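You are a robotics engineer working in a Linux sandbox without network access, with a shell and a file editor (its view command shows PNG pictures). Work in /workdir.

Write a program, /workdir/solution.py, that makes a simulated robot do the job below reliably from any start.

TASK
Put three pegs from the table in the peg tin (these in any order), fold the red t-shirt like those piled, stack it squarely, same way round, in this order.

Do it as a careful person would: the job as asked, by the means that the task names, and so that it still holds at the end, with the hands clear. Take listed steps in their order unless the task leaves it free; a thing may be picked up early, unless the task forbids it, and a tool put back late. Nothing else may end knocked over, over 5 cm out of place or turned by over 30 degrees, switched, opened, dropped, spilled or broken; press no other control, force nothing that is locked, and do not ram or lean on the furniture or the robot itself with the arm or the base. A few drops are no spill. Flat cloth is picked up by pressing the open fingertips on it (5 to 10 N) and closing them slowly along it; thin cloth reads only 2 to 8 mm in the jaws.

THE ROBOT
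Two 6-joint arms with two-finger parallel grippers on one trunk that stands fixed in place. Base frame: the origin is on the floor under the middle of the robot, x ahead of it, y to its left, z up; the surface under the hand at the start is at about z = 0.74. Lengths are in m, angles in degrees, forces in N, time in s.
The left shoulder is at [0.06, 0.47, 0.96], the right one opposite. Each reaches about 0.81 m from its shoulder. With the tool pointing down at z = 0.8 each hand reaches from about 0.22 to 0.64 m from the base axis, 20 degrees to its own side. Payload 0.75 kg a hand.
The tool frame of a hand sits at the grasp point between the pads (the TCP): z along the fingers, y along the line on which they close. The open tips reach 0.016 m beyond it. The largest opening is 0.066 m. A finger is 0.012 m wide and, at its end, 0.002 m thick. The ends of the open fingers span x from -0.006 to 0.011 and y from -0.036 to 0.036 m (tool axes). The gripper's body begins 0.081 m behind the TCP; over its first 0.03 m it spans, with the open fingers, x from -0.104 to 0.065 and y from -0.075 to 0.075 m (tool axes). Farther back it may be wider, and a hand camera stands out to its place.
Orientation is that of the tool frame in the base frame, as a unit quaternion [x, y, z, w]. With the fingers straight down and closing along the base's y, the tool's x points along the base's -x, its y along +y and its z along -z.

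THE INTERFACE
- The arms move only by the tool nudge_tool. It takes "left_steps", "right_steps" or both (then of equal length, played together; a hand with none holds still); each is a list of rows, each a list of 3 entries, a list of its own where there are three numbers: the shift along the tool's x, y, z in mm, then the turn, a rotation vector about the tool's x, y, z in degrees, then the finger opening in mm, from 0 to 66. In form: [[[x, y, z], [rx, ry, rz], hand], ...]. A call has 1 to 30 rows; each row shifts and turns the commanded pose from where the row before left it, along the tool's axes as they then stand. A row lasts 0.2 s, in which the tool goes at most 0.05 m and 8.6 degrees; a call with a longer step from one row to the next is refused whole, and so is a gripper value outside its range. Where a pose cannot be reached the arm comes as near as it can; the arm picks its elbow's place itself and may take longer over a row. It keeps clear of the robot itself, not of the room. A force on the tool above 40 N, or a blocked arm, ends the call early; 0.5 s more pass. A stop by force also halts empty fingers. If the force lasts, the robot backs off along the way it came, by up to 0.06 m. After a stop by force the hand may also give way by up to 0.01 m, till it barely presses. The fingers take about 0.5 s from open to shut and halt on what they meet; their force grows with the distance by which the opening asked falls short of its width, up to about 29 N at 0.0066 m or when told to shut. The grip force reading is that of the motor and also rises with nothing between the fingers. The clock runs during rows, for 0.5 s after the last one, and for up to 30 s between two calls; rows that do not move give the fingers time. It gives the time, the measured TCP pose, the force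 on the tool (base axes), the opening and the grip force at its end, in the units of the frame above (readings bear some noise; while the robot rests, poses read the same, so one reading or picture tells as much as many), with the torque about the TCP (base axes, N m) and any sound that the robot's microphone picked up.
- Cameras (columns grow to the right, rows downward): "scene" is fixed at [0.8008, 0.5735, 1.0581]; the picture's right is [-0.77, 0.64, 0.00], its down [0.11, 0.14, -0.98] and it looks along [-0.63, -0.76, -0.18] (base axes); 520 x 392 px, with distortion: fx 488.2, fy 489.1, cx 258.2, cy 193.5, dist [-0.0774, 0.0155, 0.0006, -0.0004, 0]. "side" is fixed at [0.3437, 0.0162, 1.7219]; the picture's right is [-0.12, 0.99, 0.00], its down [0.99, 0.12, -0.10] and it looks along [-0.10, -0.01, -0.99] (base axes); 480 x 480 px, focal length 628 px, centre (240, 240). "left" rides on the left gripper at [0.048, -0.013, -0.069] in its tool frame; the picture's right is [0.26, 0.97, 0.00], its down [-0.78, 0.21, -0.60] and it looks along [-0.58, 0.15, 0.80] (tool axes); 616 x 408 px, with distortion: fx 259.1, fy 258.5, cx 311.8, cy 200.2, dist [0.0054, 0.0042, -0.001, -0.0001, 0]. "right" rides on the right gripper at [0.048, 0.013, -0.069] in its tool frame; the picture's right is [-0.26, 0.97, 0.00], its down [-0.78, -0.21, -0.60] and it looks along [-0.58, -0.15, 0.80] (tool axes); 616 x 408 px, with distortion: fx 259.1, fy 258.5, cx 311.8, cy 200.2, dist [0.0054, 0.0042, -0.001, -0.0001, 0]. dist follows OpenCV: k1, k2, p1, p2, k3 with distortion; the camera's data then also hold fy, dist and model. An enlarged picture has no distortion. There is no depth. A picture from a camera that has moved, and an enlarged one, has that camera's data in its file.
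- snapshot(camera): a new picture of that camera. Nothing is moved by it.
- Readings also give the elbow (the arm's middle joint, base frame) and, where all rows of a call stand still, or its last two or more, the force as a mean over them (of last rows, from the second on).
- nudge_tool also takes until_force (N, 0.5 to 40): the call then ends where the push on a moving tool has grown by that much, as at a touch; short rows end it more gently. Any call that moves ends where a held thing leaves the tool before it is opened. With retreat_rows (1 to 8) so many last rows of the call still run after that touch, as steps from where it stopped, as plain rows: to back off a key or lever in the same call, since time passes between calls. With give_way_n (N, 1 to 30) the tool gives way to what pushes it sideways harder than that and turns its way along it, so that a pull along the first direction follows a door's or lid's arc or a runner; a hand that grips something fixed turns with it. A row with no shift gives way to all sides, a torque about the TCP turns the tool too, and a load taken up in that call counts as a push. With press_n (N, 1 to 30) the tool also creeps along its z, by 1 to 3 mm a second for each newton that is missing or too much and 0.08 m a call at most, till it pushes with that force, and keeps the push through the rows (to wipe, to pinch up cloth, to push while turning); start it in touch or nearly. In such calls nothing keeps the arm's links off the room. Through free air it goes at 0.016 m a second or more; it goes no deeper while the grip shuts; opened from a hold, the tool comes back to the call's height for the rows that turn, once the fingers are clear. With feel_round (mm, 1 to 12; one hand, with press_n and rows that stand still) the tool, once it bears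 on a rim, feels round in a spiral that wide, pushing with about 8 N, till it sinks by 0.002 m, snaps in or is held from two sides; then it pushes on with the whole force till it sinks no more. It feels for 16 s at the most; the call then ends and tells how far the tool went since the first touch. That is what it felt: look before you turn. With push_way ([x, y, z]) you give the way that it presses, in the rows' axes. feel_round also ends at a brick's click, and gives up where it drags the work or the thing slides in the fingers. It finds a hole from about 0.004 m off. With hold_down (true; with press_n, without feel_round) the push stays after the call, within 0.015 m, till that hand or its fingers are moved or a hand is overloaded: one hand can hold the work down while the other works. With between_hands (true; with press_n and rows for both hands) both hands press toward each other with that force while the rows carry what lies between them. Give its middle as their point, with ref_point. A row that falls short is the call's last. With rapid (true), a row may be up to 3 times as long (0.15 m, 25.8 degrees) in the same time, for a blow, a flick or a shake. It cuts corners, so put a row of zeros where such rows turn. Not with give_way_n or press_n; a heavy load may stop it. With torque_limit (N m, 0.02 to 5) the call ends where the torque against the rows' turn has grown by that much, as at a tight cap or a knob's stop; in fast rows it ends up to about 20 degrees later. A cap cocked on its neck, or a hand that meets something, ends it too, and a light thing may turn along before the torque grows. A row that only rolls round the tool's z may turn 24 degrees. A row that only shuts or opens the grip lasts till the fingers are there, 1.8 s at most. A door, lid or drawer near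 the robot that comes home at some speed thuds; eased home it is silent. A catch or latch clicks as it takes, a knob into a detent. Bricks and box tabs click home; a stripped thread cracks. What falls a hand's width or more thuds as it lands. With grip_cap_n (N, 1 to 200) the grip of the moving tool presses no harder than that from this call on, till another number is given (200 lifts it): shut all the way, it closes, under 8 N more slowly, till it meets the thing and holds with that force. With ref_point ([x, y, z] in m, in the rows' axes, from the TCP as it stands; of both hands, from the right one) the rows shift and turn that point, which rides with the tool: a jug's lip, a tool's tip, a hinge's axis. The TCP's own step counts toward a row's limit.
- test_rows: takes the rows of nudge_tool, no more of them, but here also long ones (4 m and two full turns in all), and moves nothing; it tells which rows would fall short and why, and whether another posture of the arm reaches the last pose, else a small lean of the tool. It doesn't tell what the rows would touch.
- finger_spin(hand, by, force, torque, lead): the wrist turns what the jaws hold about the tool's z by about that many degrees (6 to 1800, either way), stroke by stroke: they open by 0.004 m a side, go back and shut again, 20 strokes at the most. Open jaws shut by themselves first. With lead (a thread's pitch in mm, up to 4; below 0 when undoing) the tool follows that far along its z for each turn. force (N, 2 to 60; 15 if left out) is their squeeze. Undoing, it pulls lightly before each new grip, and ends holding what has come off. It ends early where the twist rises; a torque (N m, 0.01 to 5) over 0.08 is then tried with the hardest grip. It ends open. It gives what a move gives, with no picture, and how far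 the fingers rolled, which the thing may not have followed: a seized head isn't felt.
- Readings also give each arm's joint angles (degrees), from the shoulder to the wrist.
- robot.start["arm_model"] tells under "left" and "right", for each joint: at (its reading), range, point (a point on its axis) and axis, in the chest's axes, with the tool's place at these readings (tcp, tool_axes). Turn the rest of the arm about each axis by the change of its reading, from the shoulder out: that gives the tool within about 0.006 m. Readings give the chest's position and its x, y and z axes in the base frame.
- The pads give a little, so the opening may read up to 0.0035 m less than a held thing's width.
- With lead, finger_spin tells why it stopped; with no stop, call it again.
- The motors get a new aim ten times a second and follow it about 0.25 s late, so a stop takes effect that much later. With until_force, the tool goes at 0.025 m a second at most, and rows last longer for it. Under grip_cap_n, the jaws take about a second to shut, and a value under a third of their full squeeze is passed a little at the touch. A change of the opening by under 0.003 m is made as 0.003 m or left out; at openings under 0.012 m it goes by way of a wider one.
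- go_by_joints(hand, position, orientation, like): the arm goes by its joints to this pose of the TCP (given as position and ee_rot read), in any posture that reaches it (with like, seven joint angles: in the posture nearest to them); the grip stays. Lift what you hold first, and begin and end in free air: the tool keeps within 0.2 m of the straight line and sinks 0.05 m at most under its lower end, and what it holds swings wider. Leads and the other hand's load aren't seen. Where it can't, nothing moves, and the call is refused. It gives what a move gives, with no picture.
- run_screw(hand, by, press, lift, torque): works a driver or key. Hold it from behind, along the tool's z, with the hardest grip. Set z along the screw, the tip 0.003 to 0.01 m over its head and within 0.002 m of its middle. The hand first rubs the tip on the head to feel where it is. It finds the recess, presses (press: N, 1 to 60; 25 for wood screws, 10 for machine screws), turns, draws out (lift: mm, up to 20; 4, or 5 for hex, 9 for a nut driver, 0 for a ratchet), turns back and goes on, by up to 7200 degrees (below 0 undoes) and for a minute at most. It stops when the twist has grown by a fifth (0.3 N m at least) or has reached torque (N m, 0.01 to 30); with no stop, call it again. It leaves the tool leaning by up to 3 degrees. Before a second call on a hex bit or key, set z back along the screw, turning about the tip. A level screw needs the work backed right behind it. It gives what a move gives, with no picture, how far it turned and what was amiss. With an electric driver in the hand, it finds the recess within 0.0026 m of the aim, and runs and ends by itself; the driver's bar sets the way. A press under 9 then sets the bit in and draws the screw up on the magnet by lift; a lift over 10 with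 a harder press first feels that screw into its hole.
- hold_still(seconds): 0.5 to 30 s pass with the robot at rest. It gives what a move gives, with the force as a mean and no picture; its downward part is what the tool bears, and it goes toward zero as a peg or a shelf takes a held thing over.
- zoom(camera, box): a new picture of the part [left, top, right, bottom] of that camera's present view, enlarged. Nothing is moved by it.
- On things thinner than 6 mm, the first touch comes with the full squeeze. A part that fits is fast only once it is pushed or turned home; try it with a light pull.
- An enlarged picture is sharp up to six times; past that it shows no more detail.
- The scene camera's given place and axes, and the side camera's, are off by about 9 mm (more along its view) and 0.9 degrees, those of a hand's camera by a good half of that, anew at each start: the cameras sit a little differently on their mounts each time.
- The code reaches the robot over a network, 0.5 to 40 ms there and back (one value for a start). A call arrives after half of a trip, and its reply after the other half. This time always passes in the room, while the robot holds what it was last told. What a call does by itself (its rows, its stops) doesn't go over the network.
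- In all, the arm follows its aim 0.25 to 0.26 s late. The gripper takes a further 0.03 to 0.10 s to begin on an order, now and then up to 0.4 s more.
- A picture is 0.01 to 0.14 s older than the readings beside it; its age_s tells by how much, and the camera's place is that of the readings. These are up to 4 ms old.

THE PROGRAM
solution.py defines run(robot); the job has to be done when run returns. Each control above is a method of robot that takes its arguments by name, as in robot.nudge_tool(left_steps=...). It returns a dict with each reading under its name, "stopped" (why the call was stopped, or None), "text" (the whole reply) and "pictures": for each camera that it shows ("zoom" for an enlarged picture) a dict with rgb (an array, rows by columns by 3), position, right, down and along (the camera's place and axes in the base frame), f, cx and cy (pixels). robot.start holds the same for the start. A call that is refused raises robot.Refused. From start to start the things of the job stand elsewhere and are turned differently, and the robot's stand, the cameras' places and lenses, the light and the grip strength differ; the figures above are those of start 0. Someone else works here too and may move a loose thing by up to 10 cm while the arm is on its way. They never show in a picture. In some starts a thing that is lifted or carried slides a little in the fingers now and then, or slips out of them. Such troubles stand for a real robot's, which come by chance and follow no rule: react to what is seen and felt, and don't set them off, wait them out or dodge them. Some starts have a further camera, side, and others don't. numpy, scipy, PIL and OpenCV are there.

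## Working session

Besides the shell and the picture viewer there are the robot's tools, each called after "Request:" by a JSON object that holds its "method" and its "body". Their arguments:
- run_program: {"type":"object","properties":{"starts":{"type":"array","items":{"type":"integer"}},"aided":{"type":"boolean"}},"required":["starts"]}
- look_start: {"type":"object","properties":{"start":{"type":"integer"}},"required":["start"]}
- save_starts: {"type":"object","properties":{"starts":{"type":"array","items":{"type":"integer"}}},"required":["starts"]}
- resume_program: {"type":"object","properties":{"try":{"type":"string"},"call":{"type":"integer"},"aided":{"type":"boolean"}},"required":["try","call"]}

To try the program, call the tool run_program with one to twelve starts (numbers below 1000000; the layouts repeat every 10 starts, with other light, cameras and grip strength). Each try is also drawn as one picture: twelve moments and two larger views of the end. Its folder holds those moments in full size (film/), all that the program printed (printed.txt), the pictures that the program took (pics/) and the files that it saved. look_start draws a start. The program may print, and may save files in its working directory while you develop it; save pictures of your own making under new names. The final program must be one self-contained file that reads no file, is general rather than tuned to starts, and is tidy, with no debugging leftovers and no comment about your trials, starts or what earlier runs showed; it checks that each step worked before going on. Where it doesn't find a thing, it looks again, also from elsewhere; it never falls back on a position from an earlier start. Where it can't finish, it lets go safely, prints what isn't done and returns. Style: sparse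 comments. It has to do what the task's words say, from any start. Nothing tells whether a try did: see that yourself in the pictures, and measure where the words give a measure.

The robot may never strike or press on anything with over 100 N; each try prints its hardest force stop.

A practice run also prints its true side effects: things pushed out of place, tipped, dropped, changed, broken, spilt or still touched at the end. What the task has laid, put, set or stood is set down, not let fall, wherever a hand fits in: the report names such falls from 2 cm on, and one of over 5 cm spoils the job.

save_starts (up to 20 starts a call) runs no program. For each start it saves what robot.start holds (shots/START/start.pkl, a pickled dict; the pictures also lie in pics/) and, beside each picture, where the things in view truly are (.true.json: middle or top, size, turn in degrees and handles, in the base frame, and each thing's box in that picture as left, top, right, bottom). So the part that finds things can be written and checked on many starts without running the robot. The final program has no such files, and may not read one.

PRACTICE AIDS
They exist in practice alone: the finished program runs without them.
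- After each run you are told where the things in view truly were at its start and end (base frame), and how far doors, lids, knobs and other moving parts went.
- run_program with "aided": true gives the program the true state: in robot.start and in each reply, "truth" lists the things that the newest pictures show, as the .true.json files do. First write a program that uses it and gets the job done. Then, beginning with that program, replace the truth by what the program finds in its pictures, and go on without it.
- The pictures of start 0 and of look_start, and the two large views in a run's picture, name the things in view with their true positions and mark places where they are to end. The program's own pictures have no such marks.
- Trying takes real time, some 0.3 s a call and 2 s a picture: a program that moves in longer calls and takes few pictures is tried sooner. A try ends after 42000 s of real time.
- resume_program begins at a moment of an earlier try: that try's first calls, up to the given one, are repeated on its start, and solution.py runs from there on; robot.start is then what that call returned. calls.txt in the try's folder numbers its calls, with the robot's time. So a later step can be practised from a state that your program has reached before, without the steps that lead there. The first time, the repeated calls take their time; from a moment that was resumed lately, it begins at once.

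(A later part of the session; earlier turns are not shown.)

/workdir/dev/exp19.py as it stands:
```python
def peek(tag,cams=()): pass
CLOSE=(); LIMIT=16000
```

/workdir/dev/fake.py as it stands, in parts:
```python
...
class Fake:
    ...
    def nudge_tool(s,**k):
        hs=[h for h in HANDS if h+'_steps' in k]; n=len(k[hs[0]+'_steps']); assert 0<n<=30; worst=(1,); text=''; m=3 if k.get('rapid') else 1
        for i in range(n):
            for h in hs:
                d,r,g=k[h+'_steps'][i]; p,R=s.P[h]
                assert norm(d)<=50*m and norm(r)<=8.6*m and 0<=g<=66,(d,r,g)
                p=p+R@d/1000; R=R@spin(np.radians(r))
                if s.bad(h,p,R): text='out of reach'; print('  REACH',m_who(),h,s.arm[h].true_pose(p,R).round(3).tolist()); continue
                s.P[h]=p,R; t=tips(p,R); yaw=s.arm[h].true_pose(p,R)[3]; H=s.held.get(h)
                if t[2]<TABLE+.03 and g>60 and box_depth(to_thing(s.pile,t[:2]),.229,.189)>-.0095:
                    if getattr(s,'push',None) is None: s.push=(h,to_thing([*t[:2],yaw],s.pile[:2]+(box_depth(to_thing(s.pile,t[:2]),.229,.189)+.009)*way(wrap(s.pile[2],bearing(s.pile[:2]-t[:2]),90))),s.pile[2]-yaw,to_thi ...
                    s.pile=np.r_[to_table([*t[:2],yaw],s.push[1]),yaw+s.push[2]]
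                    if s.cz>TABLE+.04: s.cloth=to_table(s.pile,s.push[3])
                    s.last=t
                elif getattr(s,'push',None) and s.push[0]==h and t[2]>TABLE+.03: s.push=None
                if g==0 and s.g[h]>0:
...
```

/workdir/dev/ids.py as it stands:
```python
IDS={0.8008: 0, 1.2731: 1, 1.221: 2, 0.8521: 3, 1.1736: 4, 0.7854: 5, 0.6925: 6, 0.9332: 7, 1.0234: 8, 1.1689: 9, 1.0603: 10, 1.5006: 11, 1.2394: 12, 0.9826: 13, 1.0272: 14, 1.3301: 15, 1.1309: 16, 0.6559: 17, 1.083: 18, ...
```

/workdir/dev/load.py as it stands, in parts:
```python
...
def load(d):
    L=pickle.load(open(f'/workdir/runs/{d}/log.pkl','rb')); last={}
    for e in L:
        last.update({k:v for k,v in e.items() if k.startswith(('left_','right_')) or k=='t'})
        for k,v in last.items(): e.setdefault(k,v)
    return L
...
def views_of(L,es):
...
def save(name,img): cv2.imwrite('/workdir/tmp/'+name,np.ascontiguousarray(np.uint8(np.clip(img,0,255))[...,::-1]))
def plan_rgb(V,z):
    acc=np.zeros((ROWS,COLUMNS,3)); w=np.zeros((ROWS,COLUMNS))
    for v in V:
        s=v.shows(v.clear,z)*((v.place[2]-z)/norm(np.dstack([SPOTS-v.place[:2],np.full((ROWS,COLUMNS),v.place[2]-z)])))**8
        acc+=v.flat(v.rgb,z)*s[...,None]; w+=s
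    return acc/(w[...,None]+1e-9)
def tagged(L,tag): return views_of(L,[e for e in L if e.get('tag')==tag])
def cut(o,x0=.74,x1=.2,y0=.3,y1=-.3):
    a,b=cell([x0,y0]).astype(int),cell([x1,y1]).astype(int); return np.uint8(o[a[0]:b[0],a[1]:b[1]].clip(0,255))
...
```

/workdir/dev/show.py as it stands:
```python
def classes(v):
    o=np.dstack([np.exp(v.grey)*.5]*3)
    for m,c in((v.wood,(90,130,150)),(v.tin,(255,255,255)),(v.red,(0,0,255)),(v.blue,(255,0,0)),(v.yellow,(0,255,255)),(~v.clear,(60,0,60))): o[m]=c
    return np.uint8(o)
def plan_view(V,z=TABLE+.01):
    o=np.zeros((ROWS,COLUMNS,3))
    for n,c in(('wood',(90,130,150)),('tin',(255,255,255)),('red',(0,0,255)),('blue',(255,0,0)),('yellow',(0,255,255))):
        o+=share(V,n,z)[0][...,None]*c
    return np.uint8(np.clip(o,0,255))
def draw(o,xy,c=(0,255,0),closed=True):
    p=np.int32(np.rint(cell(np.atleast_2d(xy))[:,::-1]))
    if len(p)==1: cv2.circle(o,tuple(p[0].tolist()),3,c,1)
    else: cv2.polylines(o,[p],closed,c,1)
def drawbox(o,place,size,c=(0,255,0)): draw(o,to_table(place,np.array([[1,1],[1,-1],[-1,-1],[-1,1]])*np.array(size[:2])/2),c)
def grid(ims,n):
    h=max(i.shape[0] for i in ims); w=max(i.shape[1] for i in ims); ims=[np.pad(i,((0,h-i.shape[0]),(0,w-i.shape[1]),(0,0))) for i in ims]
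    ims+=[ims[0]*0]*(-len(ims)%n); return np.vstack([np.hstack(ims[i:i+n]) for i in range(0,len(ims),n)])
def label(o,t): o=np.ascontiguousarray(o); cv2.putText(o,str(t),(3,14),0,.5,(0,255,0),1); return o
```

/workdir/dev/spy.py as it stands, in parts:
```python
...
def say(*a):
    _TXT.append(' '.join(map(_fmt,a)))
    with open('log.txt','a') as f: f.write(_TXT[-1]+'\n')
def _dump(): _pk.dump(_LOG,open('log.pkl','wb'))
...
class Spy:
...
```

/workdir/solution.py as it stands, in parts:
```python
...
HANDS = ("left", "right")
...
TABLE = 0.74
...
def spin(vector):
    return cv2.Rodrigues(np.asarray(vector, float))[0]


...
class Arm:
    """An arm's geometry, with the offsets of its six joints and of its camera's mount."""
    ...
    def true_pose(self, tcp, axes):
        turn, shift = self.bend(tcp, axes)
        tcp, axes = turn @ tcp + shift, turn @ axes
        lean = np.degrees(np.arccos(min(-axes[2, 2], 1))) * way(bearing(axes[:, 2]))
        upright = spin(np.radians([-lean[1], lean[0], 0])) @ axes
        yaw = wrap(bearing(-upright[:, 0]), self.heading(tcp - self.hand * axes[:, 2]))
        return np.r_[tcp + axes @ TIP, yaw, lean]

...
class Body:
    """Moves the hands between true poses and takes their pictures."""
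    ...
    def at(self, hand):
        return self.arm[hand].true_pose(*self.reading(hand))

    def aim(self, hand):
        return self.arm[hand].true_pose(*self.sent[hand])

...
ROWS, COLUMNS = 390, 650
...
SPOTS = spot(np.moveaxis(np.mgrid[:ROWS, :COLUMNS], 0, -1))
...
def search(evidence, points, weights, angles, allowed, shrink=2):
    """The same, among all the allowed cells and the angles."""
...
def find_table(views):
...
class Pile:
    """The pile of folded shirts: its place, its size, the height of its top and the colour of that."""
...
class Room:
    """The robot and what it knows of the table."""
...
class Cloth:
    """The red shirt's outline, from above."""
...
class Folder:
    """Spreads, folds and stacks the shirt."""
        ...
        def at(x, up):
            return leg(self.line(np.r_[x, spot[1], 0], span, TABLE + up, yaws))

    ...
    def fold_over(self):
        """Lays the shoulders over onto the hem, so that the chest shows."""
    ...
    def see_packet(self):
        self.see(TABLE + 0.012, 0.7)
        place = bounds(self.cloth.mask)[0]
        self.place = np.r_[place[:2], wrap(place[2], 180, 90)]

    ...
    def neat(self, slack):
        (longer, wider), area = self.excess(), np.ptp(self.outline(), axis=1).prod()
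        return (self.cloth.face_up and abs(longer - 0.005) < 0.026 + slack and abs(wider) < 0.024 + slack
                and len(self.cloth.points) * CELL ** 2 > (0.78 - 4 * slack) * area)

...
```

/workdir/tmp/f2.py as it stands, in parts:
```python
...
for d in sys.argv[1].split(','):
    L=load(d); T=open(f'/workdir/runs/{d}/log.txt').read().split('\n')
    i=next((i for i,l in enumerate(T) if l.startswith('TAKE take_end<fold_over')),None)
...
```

View /workdir/tmp/a.png

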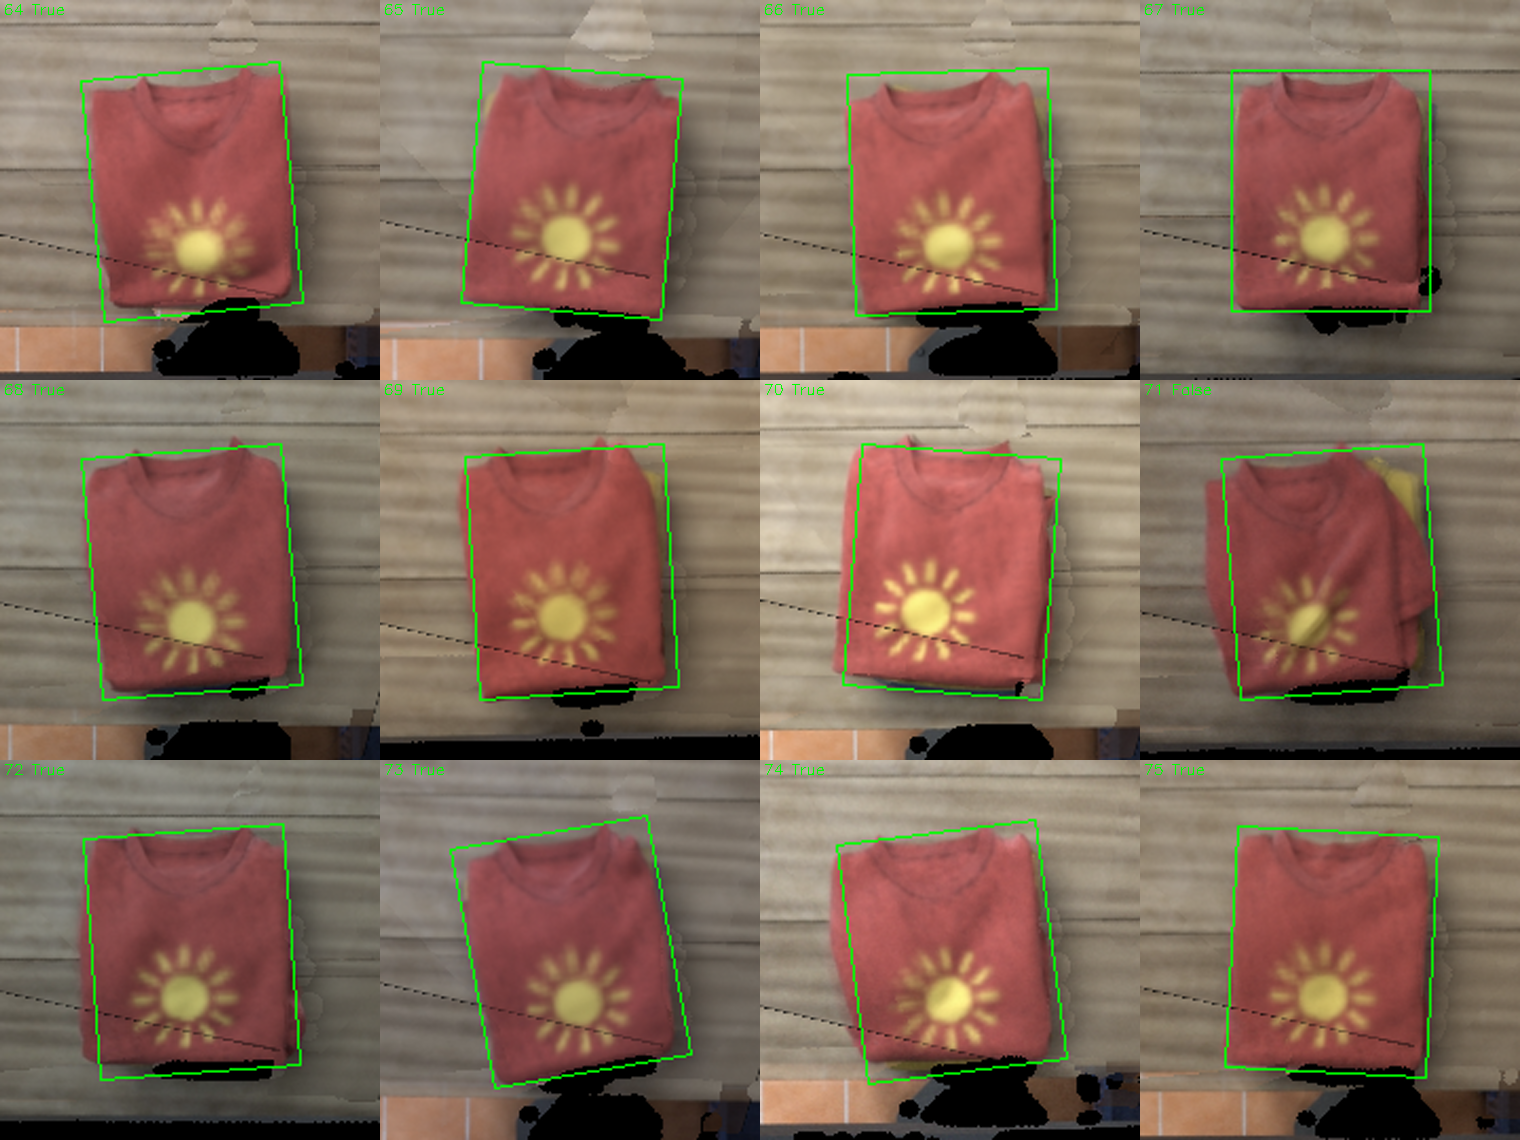

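```bash
cd /workdir; cat dev/stages.py; for s in 71 74; do echo == $s; grep -n -E "SEE|NEAT|TAKE" runs/023_start$s/log.txt | cut -c1-260; done; sed -n 80,140p dev/spy.py
```

```text
exec(open('/workdir/dev/load.py').read())
# usage: RUN starts pattern cols [size]   (pattern = regex on view tags)
import re
run,starts,pat,cols=sys.argv[1],sys.argv[2].split(','),sys.argv[3],int(sys.argv[4]); size=int(sys.argv[5]) if len(sys.argv)>5 else 250; ims=[]
for s in starts:
    L=load(f'{run}_start{s}')
    tags=[t for t in dict.fromkeys(e['tag'] for e in L if e.get('tag') and 'right' in e['pictures']) if re.search(pat,t)]
    for tag in tags:
        V=tagged(L,tag)
        if V[0].e['who'].startswith('stacked_sq'):
            t=[t for e in L if e['n']<=V[-1].e['n'] for t in e.get('truth') or [] if 'yellow' in t['name']][-1]; c=t['centre']
            o=np.uint8(plan_rgb(V,.795)); drawbox(o,np.r_[c[:2],t['yaw']+90],(.229,.189)); o=cut(o,c[0]+.18,c[0]-.18,c[1]+.18,c[1]-.18)
        else: o=cut(plan_rgb(V,.746),y0=.29,y1=-.25)
        ims.append(label(cv2.resize(o,(size,size),interpolation=cv2.INTER_CUBIC),f'{s} {tag}'))
    if len(sys.argv)<7: ims+=[np.zeros((size,size,3),np.uint8)]*(-len(ims)%cols)
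save('a.png',grid(ims,cols))
== 71
146:SEE 1.spread  place None pile [0.429, -0.46, -3.177]
154:SEE 2.open_heap  place [0.47, 0.15, 34.73] pile [0.429, -0.46, -3.177]
164:TAKE open_heap<spread<work<<module> ({left:([0.302, 0.216] [0.594, -0.805]), right:([0.304, 0.032] [0.501, 0.865])} 0.025 0.045 40 {left:0.623, right:0.623} 0.06) -> {left:[0.314, 0.199, 0.743, 40.623, -15.939, -13.673], right:[0.317, 0.053, 0.743, 40.623,
183:SEE 3.swap_hands  place [0.47, 0.15, 34.73] pile [0.429, -0.46, -3.177]
193:TAKE swap_hands<open_heap<spread<work ({left:([0.509, -0.053] [-0.574, 0.819]), right:([0.272, -0.021] [0.574, 0.819])} 0.022 0.036 40 {left:-115, right:-35}) -> {left:[0.498, -0.035, 0.745, -85.0, 2.876, -32.874], right:[0.282, -0.006, 0.74, -35.0, 0.0, 0
215:SEE 4.spread  place [0.47, 0.15, 34.73] pile [0.429, -0.46, -3.177]
226:TAKE spread_by_shoulders<spread<work<<module> ({left:([0.334, 0.147] [0.951, -0.309]), right:([0.33, -0.133] [0.927, 0.374])} 0.018 0.032 40) -> {left:[0.348, 0.143, 0.74, -108.014, 0.0, 0.0], right:[0.344, -0.127, 0.74, 111.986, 0.0, 0.0]}
248:SEE 5.spread  place [0.287, 0.006, -178.014] pile [0.429, -0.46, -3.177]
256:TAKE fold_side<fold<work<<module> ({left:([0.347, 0.225] [0.06, -0.998])} 0.017 0.032 10) -> {left:[0.348, 0.211, 0.74, 3.459, 0.0, 0.0]}
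272:SEE 6.fold_side  place [0.23, -0.002, -176.541] pile [0.429, -0.46, -3.177]
279:TAKE fold_side<fold<work<<module> ({left:([0.587, 0.169] [0.06, -0.998])} 0.017 0.032 10) -> {left:[0.588, 0.155, 0.742, 3.459, 11.978, 0.724]}
295:SEE 7.fold_side  place [0.23, -0.002, -176.541] pile [0.429, -0.46, -3.177]
302:TAKE fold_side<fold<work<<module> ({right:([0.37, -0.194] [-0.06, 0.998])} 0.017 0.032 10) -> {right:[0.369, -0.18, 0.74, 3.459, 0.0, 0.0]}
318:SEE 8.fold_side  place [0.23, -0.002, -176.541] pile [0.429, -0.46, -3.177]
325:TAKE fold_side<fold<work<<module> ({right:([0.602, -0.123] [-0.06, 0.998])} 0.017 0.032 10) -> {right:[0.601, -0.109, 0.743, 3.459, 23.956, 1.448]}
341:SEE 9.fold_side  place [0.23, -0.002, -176.541] pile [0.429, -0.46, -3.177]
351:TAKE take_end<take_shoulders<fold_over<fold ({left:([0.25, 0.08] [0.878, -0.478]), right:([0.259, -0.077] [0.815, 0.58])} 0.031 0.043 20 {left:-118.541, right:-54.541} 0.06 (0.003 0.002 0.002)) -> {left:[0.273, 0.068, 0.742, -128.541, -7.477, -9.386], righ
370:SEE 10.see_packet  place [0.23, -0.002, -176.541] pile [0.429, -0.46, -3.177]
371:NEAT True [0.006, 0.014] fill 0.786 True
454:TAKE take_end<take_fold<stack<work ({left:([0.496, 0.08] [0.999, 0.05]), right:([0.504, -0.054] [0.999, 0.05])} 0.026 0.042 20 {left:-87.138, right:-87.138} 0.06 (0.002 0.002 0.002)) -> {left:[0.517, 0.081, 0.743, -87.138, 0.899, -17.978], right:[0.526, -0
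482:SEE 11.work False place [0.61, 0.005, 182.862] pile [0.343, -0.008, 4.457]
== 74
131:SEE 1.spread  place None pile [0.479, -0.374, -11.657]
139:SEE 2.open_heap  place [0.506, 0.417, 56.43] pile [0.479, -0.374, -11.657]
155:TAKE open_heap<spread<work<<module> ({left:([0.348, 0.212] [0.85, -0.527]), right:([0.454, 0.044] [-0.176, 0.984])} 0.025 0.045 40 {left:32.25, right:32.25} 0.06) -> {left:[0.366, 0.202, 0.74, 52.25, -1.837, -2.372], right:[0.455, 0.077, 0.743, 52.25, 14.6
174:SEE 3.swap_hands  place [0.506, 0.417, 56.43] pile [0.479, -0.374, -11.657]
184:TAKE swap_hands<open_heap<spread<work ({left:([0.521, -0.073] [-0.574, 0.819]), right:([0.269, -0.024] [0.574, 0.819])} 0.022 0.036 40 {left:-115, right:-35}) -> {left:[0.509, -0.055, 0.745, -75.0, 10.094, -37.671], right:[0.28, -0.009, 0.74, -35.0, 0.0, 0
206:SEE 4.spread  place [0.506, 0.417, 56.43] pile [0.479, -0.374, -11.657]
217:TAKE spread_by_shoulders<spread<work<<module> ({left:([0.324, 0.165] [0.929, -0.369]), right:([0.306, -0.115] [0.949, 0.315])} 0.018 0.032 40) -> {left:[0.338, 0.159, 0.74, -111.648, 0.0, 0.0], right:[0.32, -0.11, 0.74, 108.352, 0.0, 0.0]}
239:SEE 5.spread  place [0.269, 0.026, 178.352] pile [0.479, -0.374, -11.657]
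247:TAKE fold_side<fold<work<<module> ({left:([0.355, 0.217] [0.044, -0.999])} 0.017 0.032 10) -> {left:[0.355, 0.204, 0.74, 2.53, 0.0, 0.0]}
263:SEE 6.fold_side  place [0.231, 0.001, -177.47] pile [0.479, -0.374, -11.657]
270:TAKE fold_side<fold<work<<module> ({left:([0.593, 0.147] [0.044, -0.999])} 0.017 0.032 10) -> {left:[0.594, 0.133, 0.743, 2.53, 17.982, 0.794]}
286:SEE 7.fold_side  place [0.231, 0.001, -177.47] pile [0.479, -0.374, -11.657]
293:TAKE fold_side<fold<work<<module> ({right:([0.361, -0.195] [-0.044, 0.999])} 0.017 0.032 10) -> {right:[0.361, -0.181, 0.74, 2.53, 0.0, 0.0]}
309:SEE 8.fold_side  place [0.231, 0.001, -177.47] pile [0.479, -0.374, -11.657]
316:TAKE fold_side<fold<work<<module> ({right:([0.6, -0.127] [-0.044, 0.999])} 0.017 0.032 10) -> {right:[0.599, -0.113, 0.743, 2.53, 20.98, 0.927]}
332:SEE 9.fold_side  place [0.231, 0.001, -177.47] pile [0.479, -0.374, -11.657]
342:TAKE take_end<take_shoulders<fold_over<fold ({left:([0.253, 0.082] [0.871, -0.492]), right:([0.26, -0.08] [0.824, 0.567])} 0.03 0.042 20 {left:-119.47, right:-55.47} 0.06 (0.003 0.002 0.002)) -> {left:[0.276, 0.07, 0.741, -129.47, -3.814, -4.632], right:[0
361:SEE 10.see_packet  place [0.231, 0.001, -177.47] pile [0.479, -0.374, -11.657]
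362:NEAT True [0.007, -0.003] fill 0.838 True
445:TAKE take_end<take_fold<stack<work ({left:([0.495, 0.068] [0.986, 0.164]), right:([0.496, -0.072] [0.986, 0.164])} 0.026 0.042 20 {left:-80.538, right:-80.538} 0.06 (0.002 0.002 0.002)) -> {left:[0.516, 0.072, 0.741, -80.538, 1.48, -8.878], right:[0.517, -
473:SEE 11.work True place [0.599, 0.015, 189.462] pile [0.335, -0.031, 7.448]
    tag=_G['stage']=f"{_G['k']}"+'.'+_who().split('<')[1]
    for e in _LOG[n:]: e['tag']=tag
    say('SEE',tag,'' if r is None else r,'place',self.place,'pile',self.room.pile.place); peek(tag); _dump()
for _n in('see','see_heap','stacked_squarely'): _wrap(Folder,_n,_seen)
_wrap(Cloth,'locate',lambda c,a,k,r,n:say('LOCATE',r,'misfit',c.misfit(r),'sleeves',c.sleeves(r),'up',c.face_up))
_wrap(Folder,'take',lambda c,a,k,r,n:say('TAKE',_who(),a,'->',r))
_wrap(Room,'survey',lambda c,a,k,r,n:say('pile',c.pile.place,c.pile.length,c.pile.width,c.pile.z,'tin',c.tin,'pegs',*c.pegs))
_wrap(Room,'plan_push',lambda c,a,k,r,n:say('PUSH from',a[0],'skew',c.skew[2],'goal',a[1],'->',r and (r[0],r[1],r[2][0],r[2][-1])))
_wrap(Folder,'neat',lambda c,a,k,r,n:say('NEAT',r,c.excess(),'fill',len(c.cloth.points)*CELL**2/np.ptp(c.outline(),axis=1).prod(),c.cloth.face_up))
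_run=run; LIMIT=7500; CLOSE=('take_end',)
def run(robot):
    spy=_G['spy']=Spy(robot); S=IDS.get(round(float(robot.start['pictures']['scene']['position'][0]),4))
    try:
        variant(S); _run(spy)
        globals()['LIMIT']=1e9; n=len(_LOG); peek('end'); extra(S)
    except _Late: say("LATE")
    except Exception: say(_tb.format_exc()); print(_tb.format_exc()[-200:])
    _dump()
def variant(S): pass
def extra(S): pass
```

```bash
cd /workdir && cat > tmp/s2.py <<'EOF'
exec(open('/workdir/dev/load.py').read())
# strip before the fold-over and packet after it
import re
ims=[]; size=int(sys.argv[2]); cols=int(sys.argv[3])
for rs in sys.argv[1].split(','):
    run,s=rs.split(':')
    L=load(f'{run}_start{s}')
    tags=[t for t in dict.fromkeys(e['tag'] for e in L if e.get('tag') and 'right' in e['pictures'])]
    k=[i for i,t in enumerate(tags) if 'see_packet' in t]
    if not k: continue
    k=k[0]
    for tag,(x0,x1),z in ((tags[k-1],(.71,.19),.748),(tags[k],(.78,.42),.755)):
        V=tagged(L,tag); o=np.uint8(plan_rgb(V,z)); o=cut(o,x0,x1,.16,-.15)
        w=int(size*o.shape[1]/o.shape[0]); ims.append(label(cv2.resize(o,(w,size),interpolation=cv2.INTER_CUBIC),f'{s} {tag}'))
    ims[-2:]=[np.hstack(ims[-2:])]
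ims+=[np.zeros_like(ims[0])]*(-len(ims)%cols)
save('a.png',grid(ims,cols))
EOF
timeout 550 python tmp/s2.py 023:64,023:65,023:66,023:67,023:68,023:69,023:70,023:71,023:72,023:73,023:74,023:75 380 3; sed -n 341,371p runs/023_start71/log.txt | cut -c1-330
```

```text
SEE 9.fold_side  place [0.23, -0.002, -176.541] pile [0.429, -0.46, -3.177]
#228 take<take_end<take_shoulders<fold_over rows 16 t 291.6 real 3596  
     l [0.26, 0.079, 0.802] [-129.0, -7.0, -9.0] e [5.0, -2.0, 10.0] F [0.8, 0.3, 3.2] w 42.0 
     r [0.267, -0.071, 0.803] [-55.0, -14.0, 20.0] e [8.0, 0.0, 6.0] F [1.4, 0.8, 1.9] w 44.1
#229 pinch<take<take_end<take_shoulders rows 5 t 293.3 real 3631  
     l [0.256, 0.081, 0.726] [-129.0, -7.0, -9.0] e [5.0, -7.0, 16.0] F [-2.1, 4.3, 13.2] w 41.4 
     r [0.259, -0.072, 0.732] [-55.0, -14.0, 20.0] e [10.0, 1.0, 11.0] F [-2.5, -4.7, 13.4] w 43.8
#230 pinch<take<take_end<take_shoulders rows 6 t 295.0 real 3712  
     l [0.269, 0.07, 0.73] [-129.0, -7.0, -9.0] e [0.0, -8.0, 13.0] F [-3.3, 4.6, 10.1] w 4.5 
     r [0.273, -0.062, 0.736] [-55.0, -14.0, 20.0] e [5.0, 3.0, 8.0] F [-3.2, -3.8, 8.2] w 4.2
TAKE take_end<take_shoulders<fold_over<fold ({left:([0.25, 0.08] [0.878, -0.478]), right:([0.259, -0.077] [0.815, 0.58])} 0.031 0.043 20 {left:-118.541, right:-54.541} 0.06 (0.003 0.002 0.002)) -> {left:[0.273, 0.068, 0.742, -128.541, -7.477, -9.386], right:[0.281, -0.061, 0.743, -54.541, -13.923, 19.549]}
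#231 lay_over<fold_over<fold<work rows 22 t 300.1 real 3906  
     l [0.667, 0.088, 0.782] [-90.0, 27.0, -33.0] e [-5.0, -4.0, 3.0] F [-10.3, 4.5, 2.2] w 3.6 
     r [0.676, -0.05, 0.782] [-90.0, 41.0, 28.0] e [-1.0, 2.0, -1.0] F [-9.3, -6.5, 3.2] w 3.9
#232 put_down<lay_over<fold_over<fold rows 1 t 301.0 real 3939  
     l [0.672, 0.092, 0.772] [-90.0, 27.0, -33.0] e [-6.0, -5.0, 3.0] F [-10.1, 4.9, 3.5] w 3.9 
     r [0.677, -0.052, 0.774] [-90.0, 41.0, 28.0] e [-1.0, 4.0, 0.0] F [-9.1, -4.8, 3.4] w 3.9
#233 let_go<put_down<lay_over<fold_over rows 6 t 302.8 real 3998  
     l [0.698, 0.093, 0.857] [-90.0, 32.0, -36.0] e [-8.0, -4.0, -19.0] F [-0.5, 0.9, -3.2] w 23.4 
     r [0.703, -0.052, 0.859] [-90.0, 45.0, 30.0] e [-4.0, 0.0, -24.0] F [-0.1, -0.8, -2.5] w 22.8
#234 see<see_packet<fold<work rows 14 t 306.2 real 4025  
     l [0.27, 0.146, 1.07] [-0.0, -8.0, 0.0] e [1.0, 0.0, -4.0] F [0.6, 0.1, -2.4] w 66.0 
     r [0.27, -0.134, 1.07] [-0.0, -8.0, 0.0] e [5.0, 0.0, -9.0] F [-0.2, -0.6, -3.7] w 66.0
#237 see<see_packet<fold<work rows 4 t 307.6 real 4033  
     l [0.4, 0.146, 1.04] [-0.0, -8.0, 0.0] e [-4.0, -0.0, 5.0] F [-7.1, 6.0, -3.6] w 66.0 
     r [0.4, -0.134, 1.04] [-0.0, -8.0, 0.0] e [0.0, 0.0, 2.0] F [-7.9, -6.9, -6.0] w 66.0
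#240 see<see_packet<fold<work rows 6 t 309.5 real 4043  
     l [0.36, 0.166, 1.02] [-45.0, -6.0, 6.0] e [2.0, -1.0, -1.0] F [6.6, -6.7, 1.2] w 66.0 
     r [0.36, -0.154, 1.02] [45.0, -6.0, -6.0] e [6.0, 0.0, -4.0] F [6.2, 7.1, 3.0] w 66.0
SEE 10.see_packet  place [0.23, -0.002, -176.541] pile [0.429, -0.46, -3.177]
NEAT True [0.006, 0.014] fill 0.786 True
```

View /workdir/tmp/a.png

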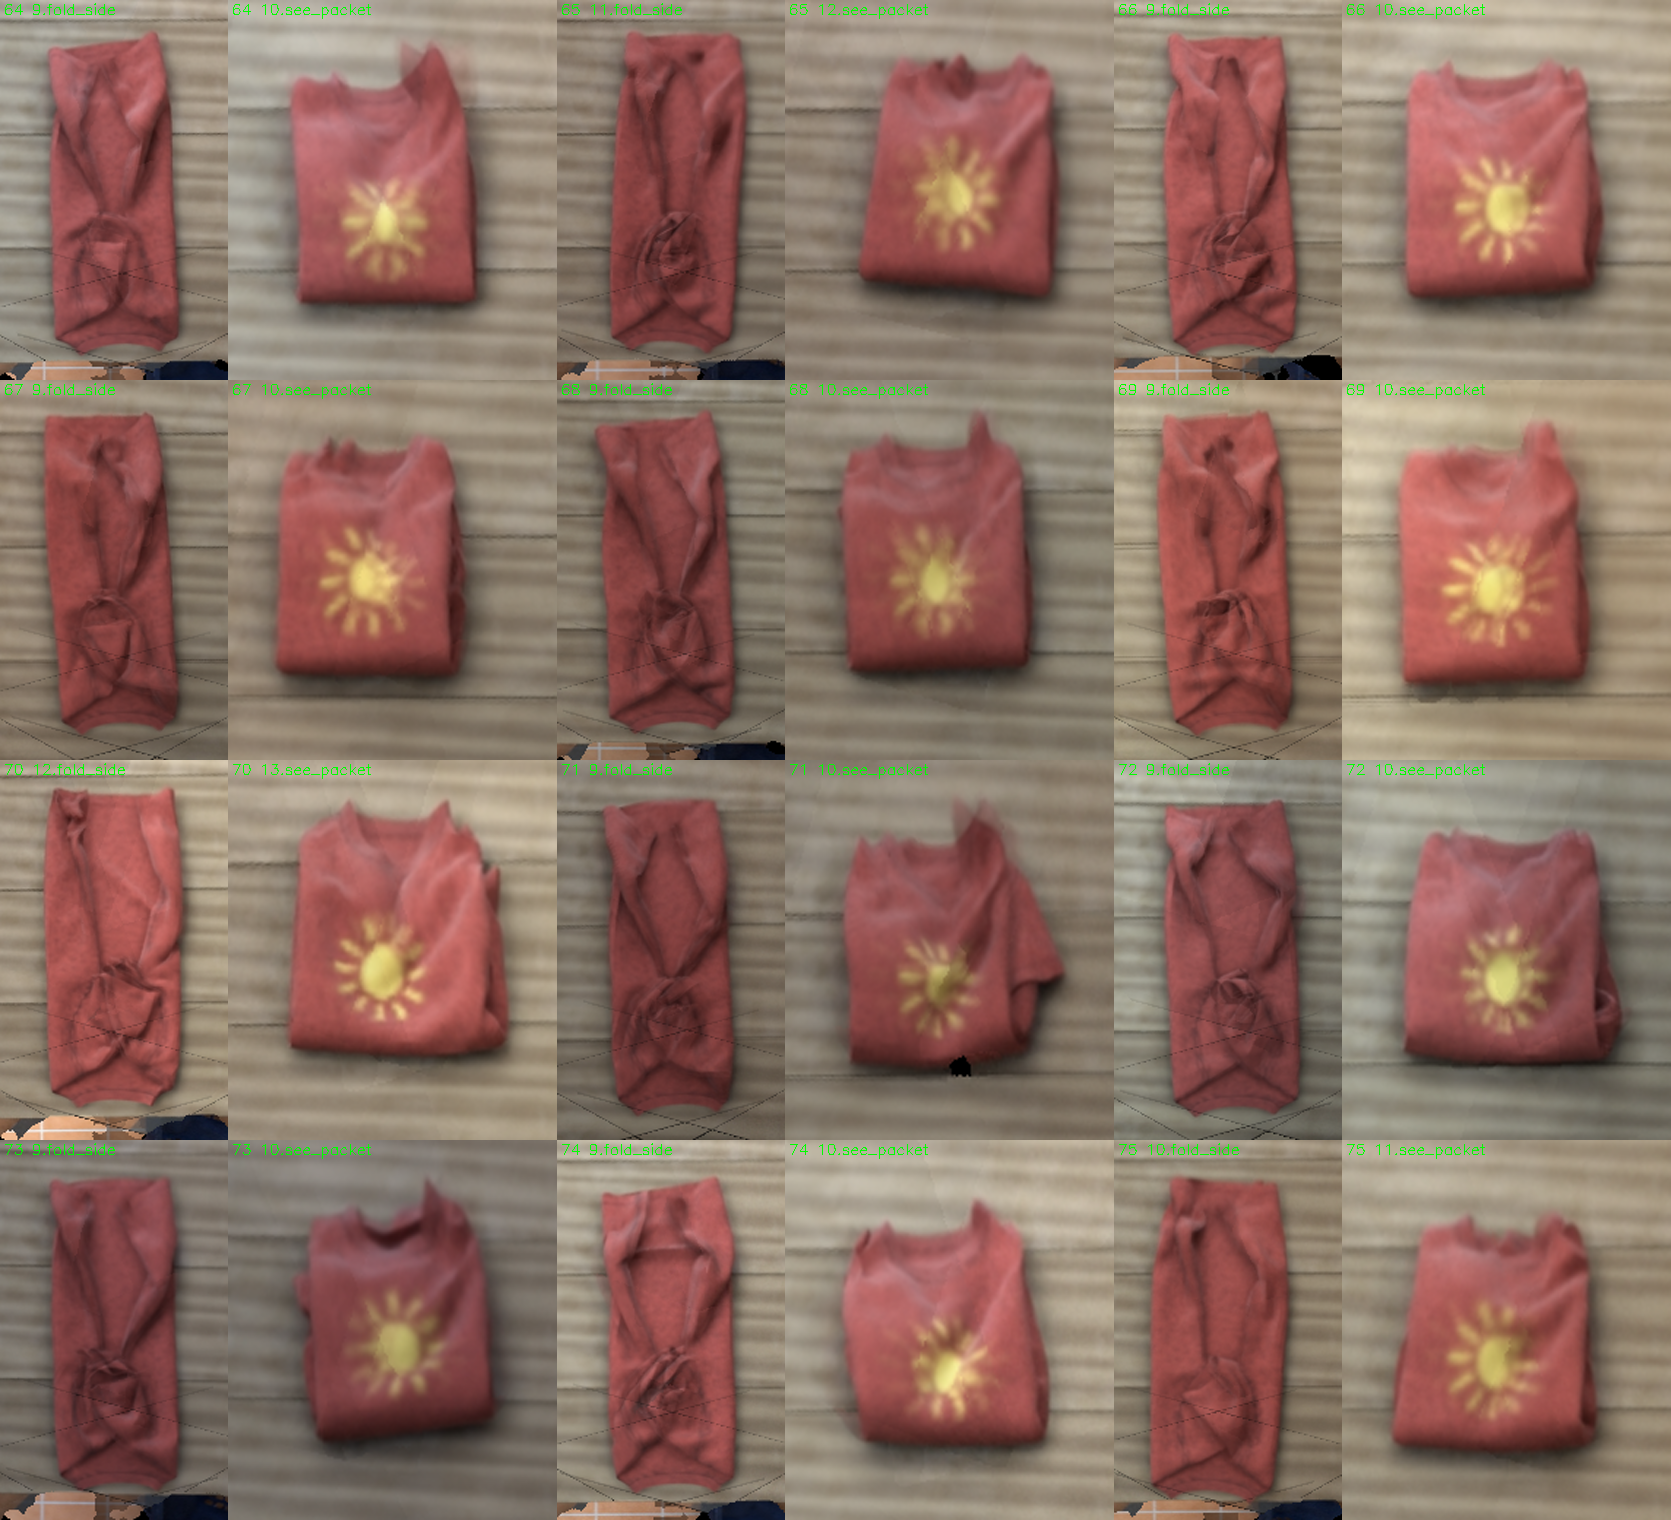

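```bash
cd /workdir; ls dev runs | tr '\n' ' ' | cut -c1-3500; echo; cat dev/exp15.py 2>/dev/null | head -50; cat dev/load.py; sed -n 225,245p runs/023_start71/calls.txt; for r in runs/015* runs/016*; do echo $r; tail -n 2 $r/log.txt | cut -c1-200; done
```

```text
dev: base0.py base1.py build.sh exp10.py exp11.py exp12.py exp13.py exp14.py exp17.py exp18.py exp19.py exp20.py exp22.py exp8.py exp9.py fake.py ids.py load.py rate.py sheet.py show.py spy.py stages.py vis0.py  runs: 002_start1 003_start0 004_start0 004_start1 004_start2 004_start3 004_start4 004_start9 005_start0 005_start1 005_start11 005_start12 005_start14 005_start16 005_start19 005_start2 005_start4 005_start6 005_start8 005_start9 007_start1 007_start11 007_start12 007_start14 007_start19 007_start2 007_start21 007_start22 007_start24 007_start29 007_start4 007_start9 008_start1 008_start3 009_start0 009_start1 009_start10 009_start11 009_start2 009_start3 009_start4 009_start5 009_start6 009_start7 009_start8 009_start9 010_start0 010_start2 010_start4 010_start6 010_start9 011_start0 012_start0 012_start1 012_start10 012_start11 012_start2 012_start3 012_start4 012_start5 012_start6 012_start7 012_start8 012_start9 013_start20 013_start21 013_start22 013_start23 013_start24 013_start25 013_start26 013_start27 013_start28 013_start29 013_start30 013_start31 014_start20 014_start21 014_start22 014_start23 014_start24 014_start25 014_start26 014_start27 014_start28 014_start29 014_start30 014_start31 015_start20 016_start23 017_start28 017_start29 017_start30 017_start31 017_start32 017_start33 017_start34 017_start35 017_start36 017_start37 017_start38 017_start39 019_start40 019_start41 019_start42 019_start43 019_start44 019_start45 019_start46 019_start47 019_start48 019_start49 019_start50 019_start51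 020_start100 020_start101 020_start102 020_start103 020_start104 020_start105 020_start106 020_start107 020_start108 020_start109 020_start116 020_start126 021_start52 021_start53 021_start54 021_start55 021_start56 021_start57 021_start58 021_start59 021_start60 021_start61 021_start62 021_start63 022_start40 022_start41 022_start42 022_start43 022_start44 022_start45 022_start46 022_start47 022_start48 022_start49 022_start50 022_start51 023_start64 023_start65 023_start66 023_start67 023_start68 023_start69 023_start70 023_start71 023_start72 023_start73 023_start74 023_start75 fake0 fake1 fake10 fake11 fake2 fake20 fake21 fake22 fake23 fake24 fake25 fake26 fake27 fake28 fake29 fake3 fake30 fake31 fake32 fake33 fake34 fake35 fake36 fake4 fake40 fake41 fake42 fake43 fake44 fake45 fake46 fake47 fake48 fake49 fake5 fake50 fake51 fake6 fake7 fake8 fake9 

import pickle,glob,sys
exec(''.join(open(f).read() for f in sorted(glob.glob('/workdir/src/[a-y]_*.py'))))
exec(open('/workdir/dev/show.py').read())
def load(d):
    L=pickle.load(open(f'/workdir/runs/{d}/log.pkl','rb')); last={}
    for e in L:
        last.update({k:v for k,v in e.items() if k.startswith(('left_','right_')) or k=='t'})
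        for k,v in last.items(): e.setdefault(k,v)
    return L
def rgb_of(p): return cv2.imdecode(p['jpg'],1) if p.get('rgb') is None else p['rgb']
def views_of(L,es):
    arms={h:Arm(h,L[0]) for h in HANDS}; out=[]
    for e in es:
        for h in HANDS:
            if h in e['pictures']:
                if 'offsets' in e: arms[h].offsets=e['offsets'][h]
                p=dict(e['pictures'][h]); p['rgb']=rgb_of(p)
                v=View(p,arms[h],(np.array(e[h+'_position']),Rotation.from_quat(e[h+'_ee_rot']).as_matrix())); v.rgb=cv2.undistort(p['rgb'],v.lens,np.array(p.get('dist',[0.]*5))); v.e=e; v.hand=h; out.append(v)
    return out
def save(name,img): cv2.imwrite('/workdir/tmp/'+name,np.ascontiguousarray(np.uint8(np.clip(img,0,255))[...,::-1]))
def plan_rgb(V,z):
    acc=np.zeros((ROWS,COLUMNS,3)); w=np.zeros((ROWS,COLUMNS))
    for v in V:
        s=v.shows(v.clear,z)*((v.place[2]-z)/norm(np.dstack([SPOTS-v.place[:2],np.full((ROWS,COLUMNS),v.place[2]-z)])))**8
        acc+=v.flat(v.rgb,z)*s[...,None]; w+=s
    return acc/(w[...,None]+1e-9)
def tagged(L,tag): return views_of(L,[e for e in L if e.get('tag')==tag])
def cut(o,x0=.74,x1=.2,y0=.3,y1=-.3):
    a,b=cell([x0,y0]).astype(int),cell([x1,y1]).astype(int); return np.uint8(o[a[0]:b[0],a[1]:b[1]].clip(0,255))
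def peeked(L,tag,cam,k=-1):
    es=[e for e in L if e.get('tag')==tag and cam in e['pictures']]
    return rgb_of(es[k]['pictures'][cam]) if es else np.zeros((300,300,3),np.uint8)
def redcrop(im,size=260,pad=30):
    r=im.astype(float); m=(r[...,0]>1.45*r[...,1])&(r[...,2]>.85*r[...,1])&(r[...,0]>60)
    if m.sum()<50: return cv2.resize(im,(size,size))
    y,x=np.nonzero(largest(grow(m,4))); h=max(np.ptp(y),np.ptp(x))/2+pad; c=((x.min()+x.max())/2,(y.min()+y.max())/2)
    return cv2.resize(cv2.getRectSubPix(im,(int(2*h),int(2*h)),c),(size,size),interpolation=cv2.INTER_CUBIC)
225 287.6 s nudge_tool
226 287.6 s snapshot
227 287.7 s snapshot
228 291.6 s nudge_tool
229 293.3 s nudge_tool
230 295.0 s nudge_tool
231 300.1 s nudge_tool
232 301.0 s nudge_tool
233 302.8 s nudge_tool
234 306.2 s nudge_tool
235 306.2 s snapshot
236 306.2 s snapshot
237 307.6 s nudge_tool
238 307.7 s snapshot
239 307.7 s snapshot
240 309.5 s nudge_tool
241 309.5 s snapshot
242 309.6 s snapshot
243 312.4 s nudge_tool
244 312.5 s snapshot
245 312.5 s snapshot
runs/015_start20
runs/016_start23tail: cannot open 'runs/015_start20/log.txt' for reading: No such file or directory
tail: cannot open 'runs/016_start23/log.txt' for reading: No such file or directory
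```

```bash
cd /workdir && cat > dev/state.py <<'EOF'
# usage: RUN_startN call  -> dev/st.py (state for a resumed try)
exec(open('/workdir/dev/load.py').read())
import re,zlib,base64
d,N=sys.argv[1],int(sys.argv[2]); L=load(d); txt=open(f'/workdir/runs/{d}/log.txt').read()
E=[e for e in L if e['n']<=N]
arms={h:Arm(h,L[0]) for h in HANDS}
rd=lambda e,h:(np.array(e[h+'_position']),Rotation.from_quat(e[h+'_ee_rot']).as_matrix())
sent={h:rd(L[0],h) for h in HANDS}; grip={h:66. for h in HANDS}
for e in E[1:]:
    if e['call']!='nudge_tool': continue
    for h in HANDS:
        for sh,tu,w in e['kw'].get(h+'_steps') or []:
            p,R=sent[h]; sent[h]=(p+R@np.array(sh)/1000,R@spin(np.radians(tu))); grip[h]=w
        if h+'_steps' in e['kw'] and (e['stopped'] or 'out of reach' in e['text']): sent[h]=rd(e,h)
for h in HANDS: arms[h].offsets=E[-1]['offsets'][h]
V=views_of(L,[dict(e,offsets=E[-1]['offsets']) for e in L if e['who'].startswith('survey') and e['pictures']]); table=find_table(V)
tag=[e['tag'] for e in E if e.get('tag')][-1]
m=re.search(r'SEE '+re.escape(tag)+r' .*place (\[.*?\]) pile (\[.*?\])',txt)
pm=re.search(r'pile (\[.*?\]) (\S+) (\S+) (\S+) tin (\[.*?\])',txt)
cloth=Cloth(tagged(L,tag),table,TABLE+.004,.55)
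S=dict(arms={h:{k:np.asarray(v).tolist() for k,v in a.__dict__.items()} for h,a in arms.items()},sent={h:[x.tolist() for x in v] for h,v in sent.items()},grip=grip,
  table=np.packbits(table).tobytes(),mask=np.packbits(cloth.mask).tobytes(),place=eval(m[1]),pile=eval(m[2]),size=[float(pm[k]) for k in(2,3,4)],tin=eval(pm[5]),
  now={k:v for k,v in E[-1].items() if k.startswith(('left_','right_'))})
open('/workdir/dev/st.py','w').write('_ST='+repr(base64.b64encode(zlib.compress(repr(S).encode())).decode())+'''
def restore(robot):
    import zlib,base64
    S=eval(zlib.decompress(base64.b64decode(_ST)))
    un=lambda b:np.unpackbits(np.frombuffer(b,np.uint8))[:ROWS*COLUMNS].reshape(ROWS,COLUMNS)>0
    body=Body.__new__(Body); body.robot=robot; body.now={**S['now'],**robot.start}; body.arm={}
    for h in HANDS:
        a=body.arm[h]=Arm.__new__(Arm); a.__dict__.update({k:np.array(v) for k,v in S['arms'][h].items()})
    body.sent={h:tuple(map(np.array,v)) for h,v in S['sent'].items()}; body.grip=S['grip']; robot.body=body
    room=Room.__new__(Room); room.body=body; room.table=un(S['table']); room.pile_home=room.tin_home=None; room.pegs=[]; room.skew=np.zeros(3); room.push_height=.0095
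    room.tin=np.array(S['tin']); p=room.pile=Pile.__new__(Pile); p.place=np.array(S['pile']); p.length,p.width,p.z=S['size']; p.colour='yellow'
    f=Folder(room); f.place=f.flat_place=np.array(S['place']); c=f.cloth=Cloth.__new__(Cloth); c.mask=un(S['mask']); c.points=SPOTS[c.mask]; c.face_up=False
    say('RESUMED',{h:body.at(h) for h in HANDS},{h:body.aim(h) for h in HANDS},list(robot.start))
    return room,f
def run(robot):
    spy=_G['spy']=Spy(robot)
    try: trial(*restore(spy))
    except _Late: say("LATE")
    except Exception: say(_tb.format_exc()); print(_tb.format_exc()[-600:])
    _dump()
''')
print(tag,S['place'],S['pile'],S['size'],{h:arms[h].true_pose(*sent[h]).round(3) for h in HANDS},table.sum())
EOF
timeout 400 python dev/state.py 023_start71 227
cat > dev/r1.py <<'EOF'
def trial(room,f):
    f.fold_over(); f.see_packet(); f.neat(0)
EOF
cat > dev/rbuild.sh <<'EOF'
#!/bin/sh
cd /workdir; cat src/[a-y]_*.py dev/ids.py dev/spy.py dev/exp19.py dev/st.py $1 > solution.py; python -c "import ast;ast.parse(open('solution.py').read())"
EOF
bash dev/rbuild.sh dev/r1.py; sed -n 60,140p dev/fake.py
```

```text
9.fold_side [0.23, -0.002, -176.541] [0.429, -0.46, -3.177] [0.222, 0.183, 0.778] {'left': array([  0.36 ,   0.166,   1.02 , -45.001,  -5.657,   5.657]), 'right': array([ 0.36 , -0.154,  1.02 , 45.   , -5.657, -5.657])} 208692
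        for i in range(n):
            for h in hs:
                d,r,g=k[h+'_steps'][i]; p,R=s.P[h]
                assert norm(d)<=50*m and norm(r)<=8.6*m and 0<=g<=66,(d,r,g)
                p=p+R@d/1000; R=R@spin(np.radians(r))
                if s.bad(h,p,R): text='out of reach'; print('  REACH',m_who(),h,s.arm[h].true_pose(p,R).round(3).tolist()); continue
                s.P[h]=p,R; t=tips(p,R); yaw=s.arm[h].true_pose(p,R)[3]; H=s.held.get(h)
                if t[2]<TABLE+.03 and g>60 and box_depth(to_thing(s.pile,t[:2]),.229,.189)>-.0095:
                    if getattr(s,'push',None) is None: s.push=(h,to_thing([*t[:2],yaw],s.pile[:2]+(box_depth(to_thing(s.pile,t[:2]),.229,.189)+.009)*way(wrap(s.pile[2],bearing(s.pile[:2]-t[:2]),90))),s.pile[2]-yaw,to_thing(s.pile,s.cloth))
                    s.pile=np.r_[to_table([*t[:2],yaw],s.push[1]),yaw+s.push[2]]
                    if s.cz>TABLE+.04: s.cloth=to_table(s.pile,s.push[3])
                    s.last=t
                elif getattr(s,'push',None) and s.push[0]==h and t[2]>TABLE+.03: s.push=None
                if g==0 and s.g[h]>0:
                    for j,q in enumerate(s.pegs):
                        if norm(q[:2]-t[:2])<.015 and t[2]<TABLE+.02: s.held[h]=dict(kind='peg',j=j,yaw=yaw-q[2],w=.0147)
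                    if h not in s.held and abs(box_depth(to_thing(s.tin,t[:2]),.138,.108))<.012 and t[2]<TABLE+.04: s.held[h]=dict(kind='tin',off=s.tin[:2]-t[:2],w=.002)
                    if h not in s.held and norm(s.cloth-t[:2]).min()<.015 and t[2]<s.cz+.02:
                        s.takes+=1
                        if s.takes not in s.slip: s.held[h]=dict(kind='cloth',at=t[:2],top=0,w=.003,yaw=yaw,two=len(hs)==2)
                elif H and g>0:
                    del s.held[h]
                    if H['kind']=='peg': s.pegs[H['j']]=np.r_[t[:2],yaw-H['yaw']]
                    if H['kind']=='tin':
                        for q in s.pegs: q[:2]+=(t[:2]+H['off']-s.tin[:2])*(norm(q[:2]-s.tin[:2])<.06)
                        s.tin[:2]=t[:2]+H['off']
                    if H['kind']=='cloth':
                        mv=t[:2]-H['at']; o=tips(*s.P[HANDS[h=='left']]); mid=(t+o)/2; two=H['two']
                        if two and box_depth(to_thing(s.pile,mid[:2]),.25,.2)>0:
                            s.cloth=to_table(s.pile,lattice(.225,.185,.002)); s.cz=TABLE+.055
                        elif H['top']>1.11:
                            if h=='left':
                                s.sun=0; far=mid[0]>.45; sh=abs(t[1]-o[1])<.2815 or abs(t[1]-o[1])>.287
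                                s.cloth=SPOTS[filled(to_table([mid[0]-.388,mid[1],182] if far else [mid[0]-.048,mid[1],178] if sh else [mid[0]+.388,mid[1],-2],SHIRT))]
                        elif two and abs(t[0]-o[0])>.15:
                            s.cloth=SPOTS[filled(np.array([[.265,-.02],[.51,-.02],[.45,.22],[.32,.22]]))]
                        elif two and mv[0]<-.1 and np.ptp(s.cloth,axis=0).max()<.3:
                            if h=='left': s.cloth=s.cloth+mv; s.sun=1
                        elif norm(mv)>.02:
                            e=(s.cloth-(t[:2]+H['at'])/2)@unit(mv); f=(e<0)&(norm(s.cloth-H['at'])<.2+.2*two)&(h=='left' or not two); s.cloth[f]-=2*e[f,None]*unit(mv)
                elif H and H['kind']=='cloth': H['top']=max(H['top'],t[2])
                s.g[h]=g
            if text: break
            gap=hand_gap(*[s.arm[h].true_pose(*s.P[h]) for h in HANDS])
            if gap<min(.03,worst[0]): worst=(round(gap,3),i,n,*[s.arm[h].true_pose(*s.P[h]).round(2).tolist() for h in HANDS])
        if worst[0]<1: print('  GAP',m_who(),*worst)
        o=dict(s.o,text=text,stopped=None,t=round(s.o['t']+.5+.2*n,1),pictures={})
        for h in HANDS:
            p,R=s.P[h]; o[h+'_position']=(p+[0,0,max(TABLE-tips(p,R)[2],0)]).tolist(); o[h+'_ee_rot']=Rotation.from_matrix(R).as_quat().tolist()
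            o[h+'_gripper_width']=max(s.g[h]/1000,s.held.get(h,{}).get('w',0))
        s.o=o; return o
for k in sys.argv[1].split(','):
    os.system(f'rm -rf /workdir/runs/fake{k}; mkdir /workdir/runs/fake{k}'); os.chdir(f'/workdir/runs/fake{k}')
    sp=importlib.util.spec_from_file_location('s','/workdir/solution.py'); m=importlib.util.module_from_spec(sp); sp.loader.exec_module(m)
    r=Fake(int(k),[int(x) for x in sys.argv[2:]]); t0=time.time(); m.run(r)
    q=to_thing(r.pile,r.cloth); print(k,'sim',r.o['t'],'real',round(time.time()-t0),'cloth',q.min(0).round(3),q.max(0).round(3),'pegs in',sum(box_depth(to_thing(r.tin,p[:2]),.13,.1)>0 for p in r.pegs))
```

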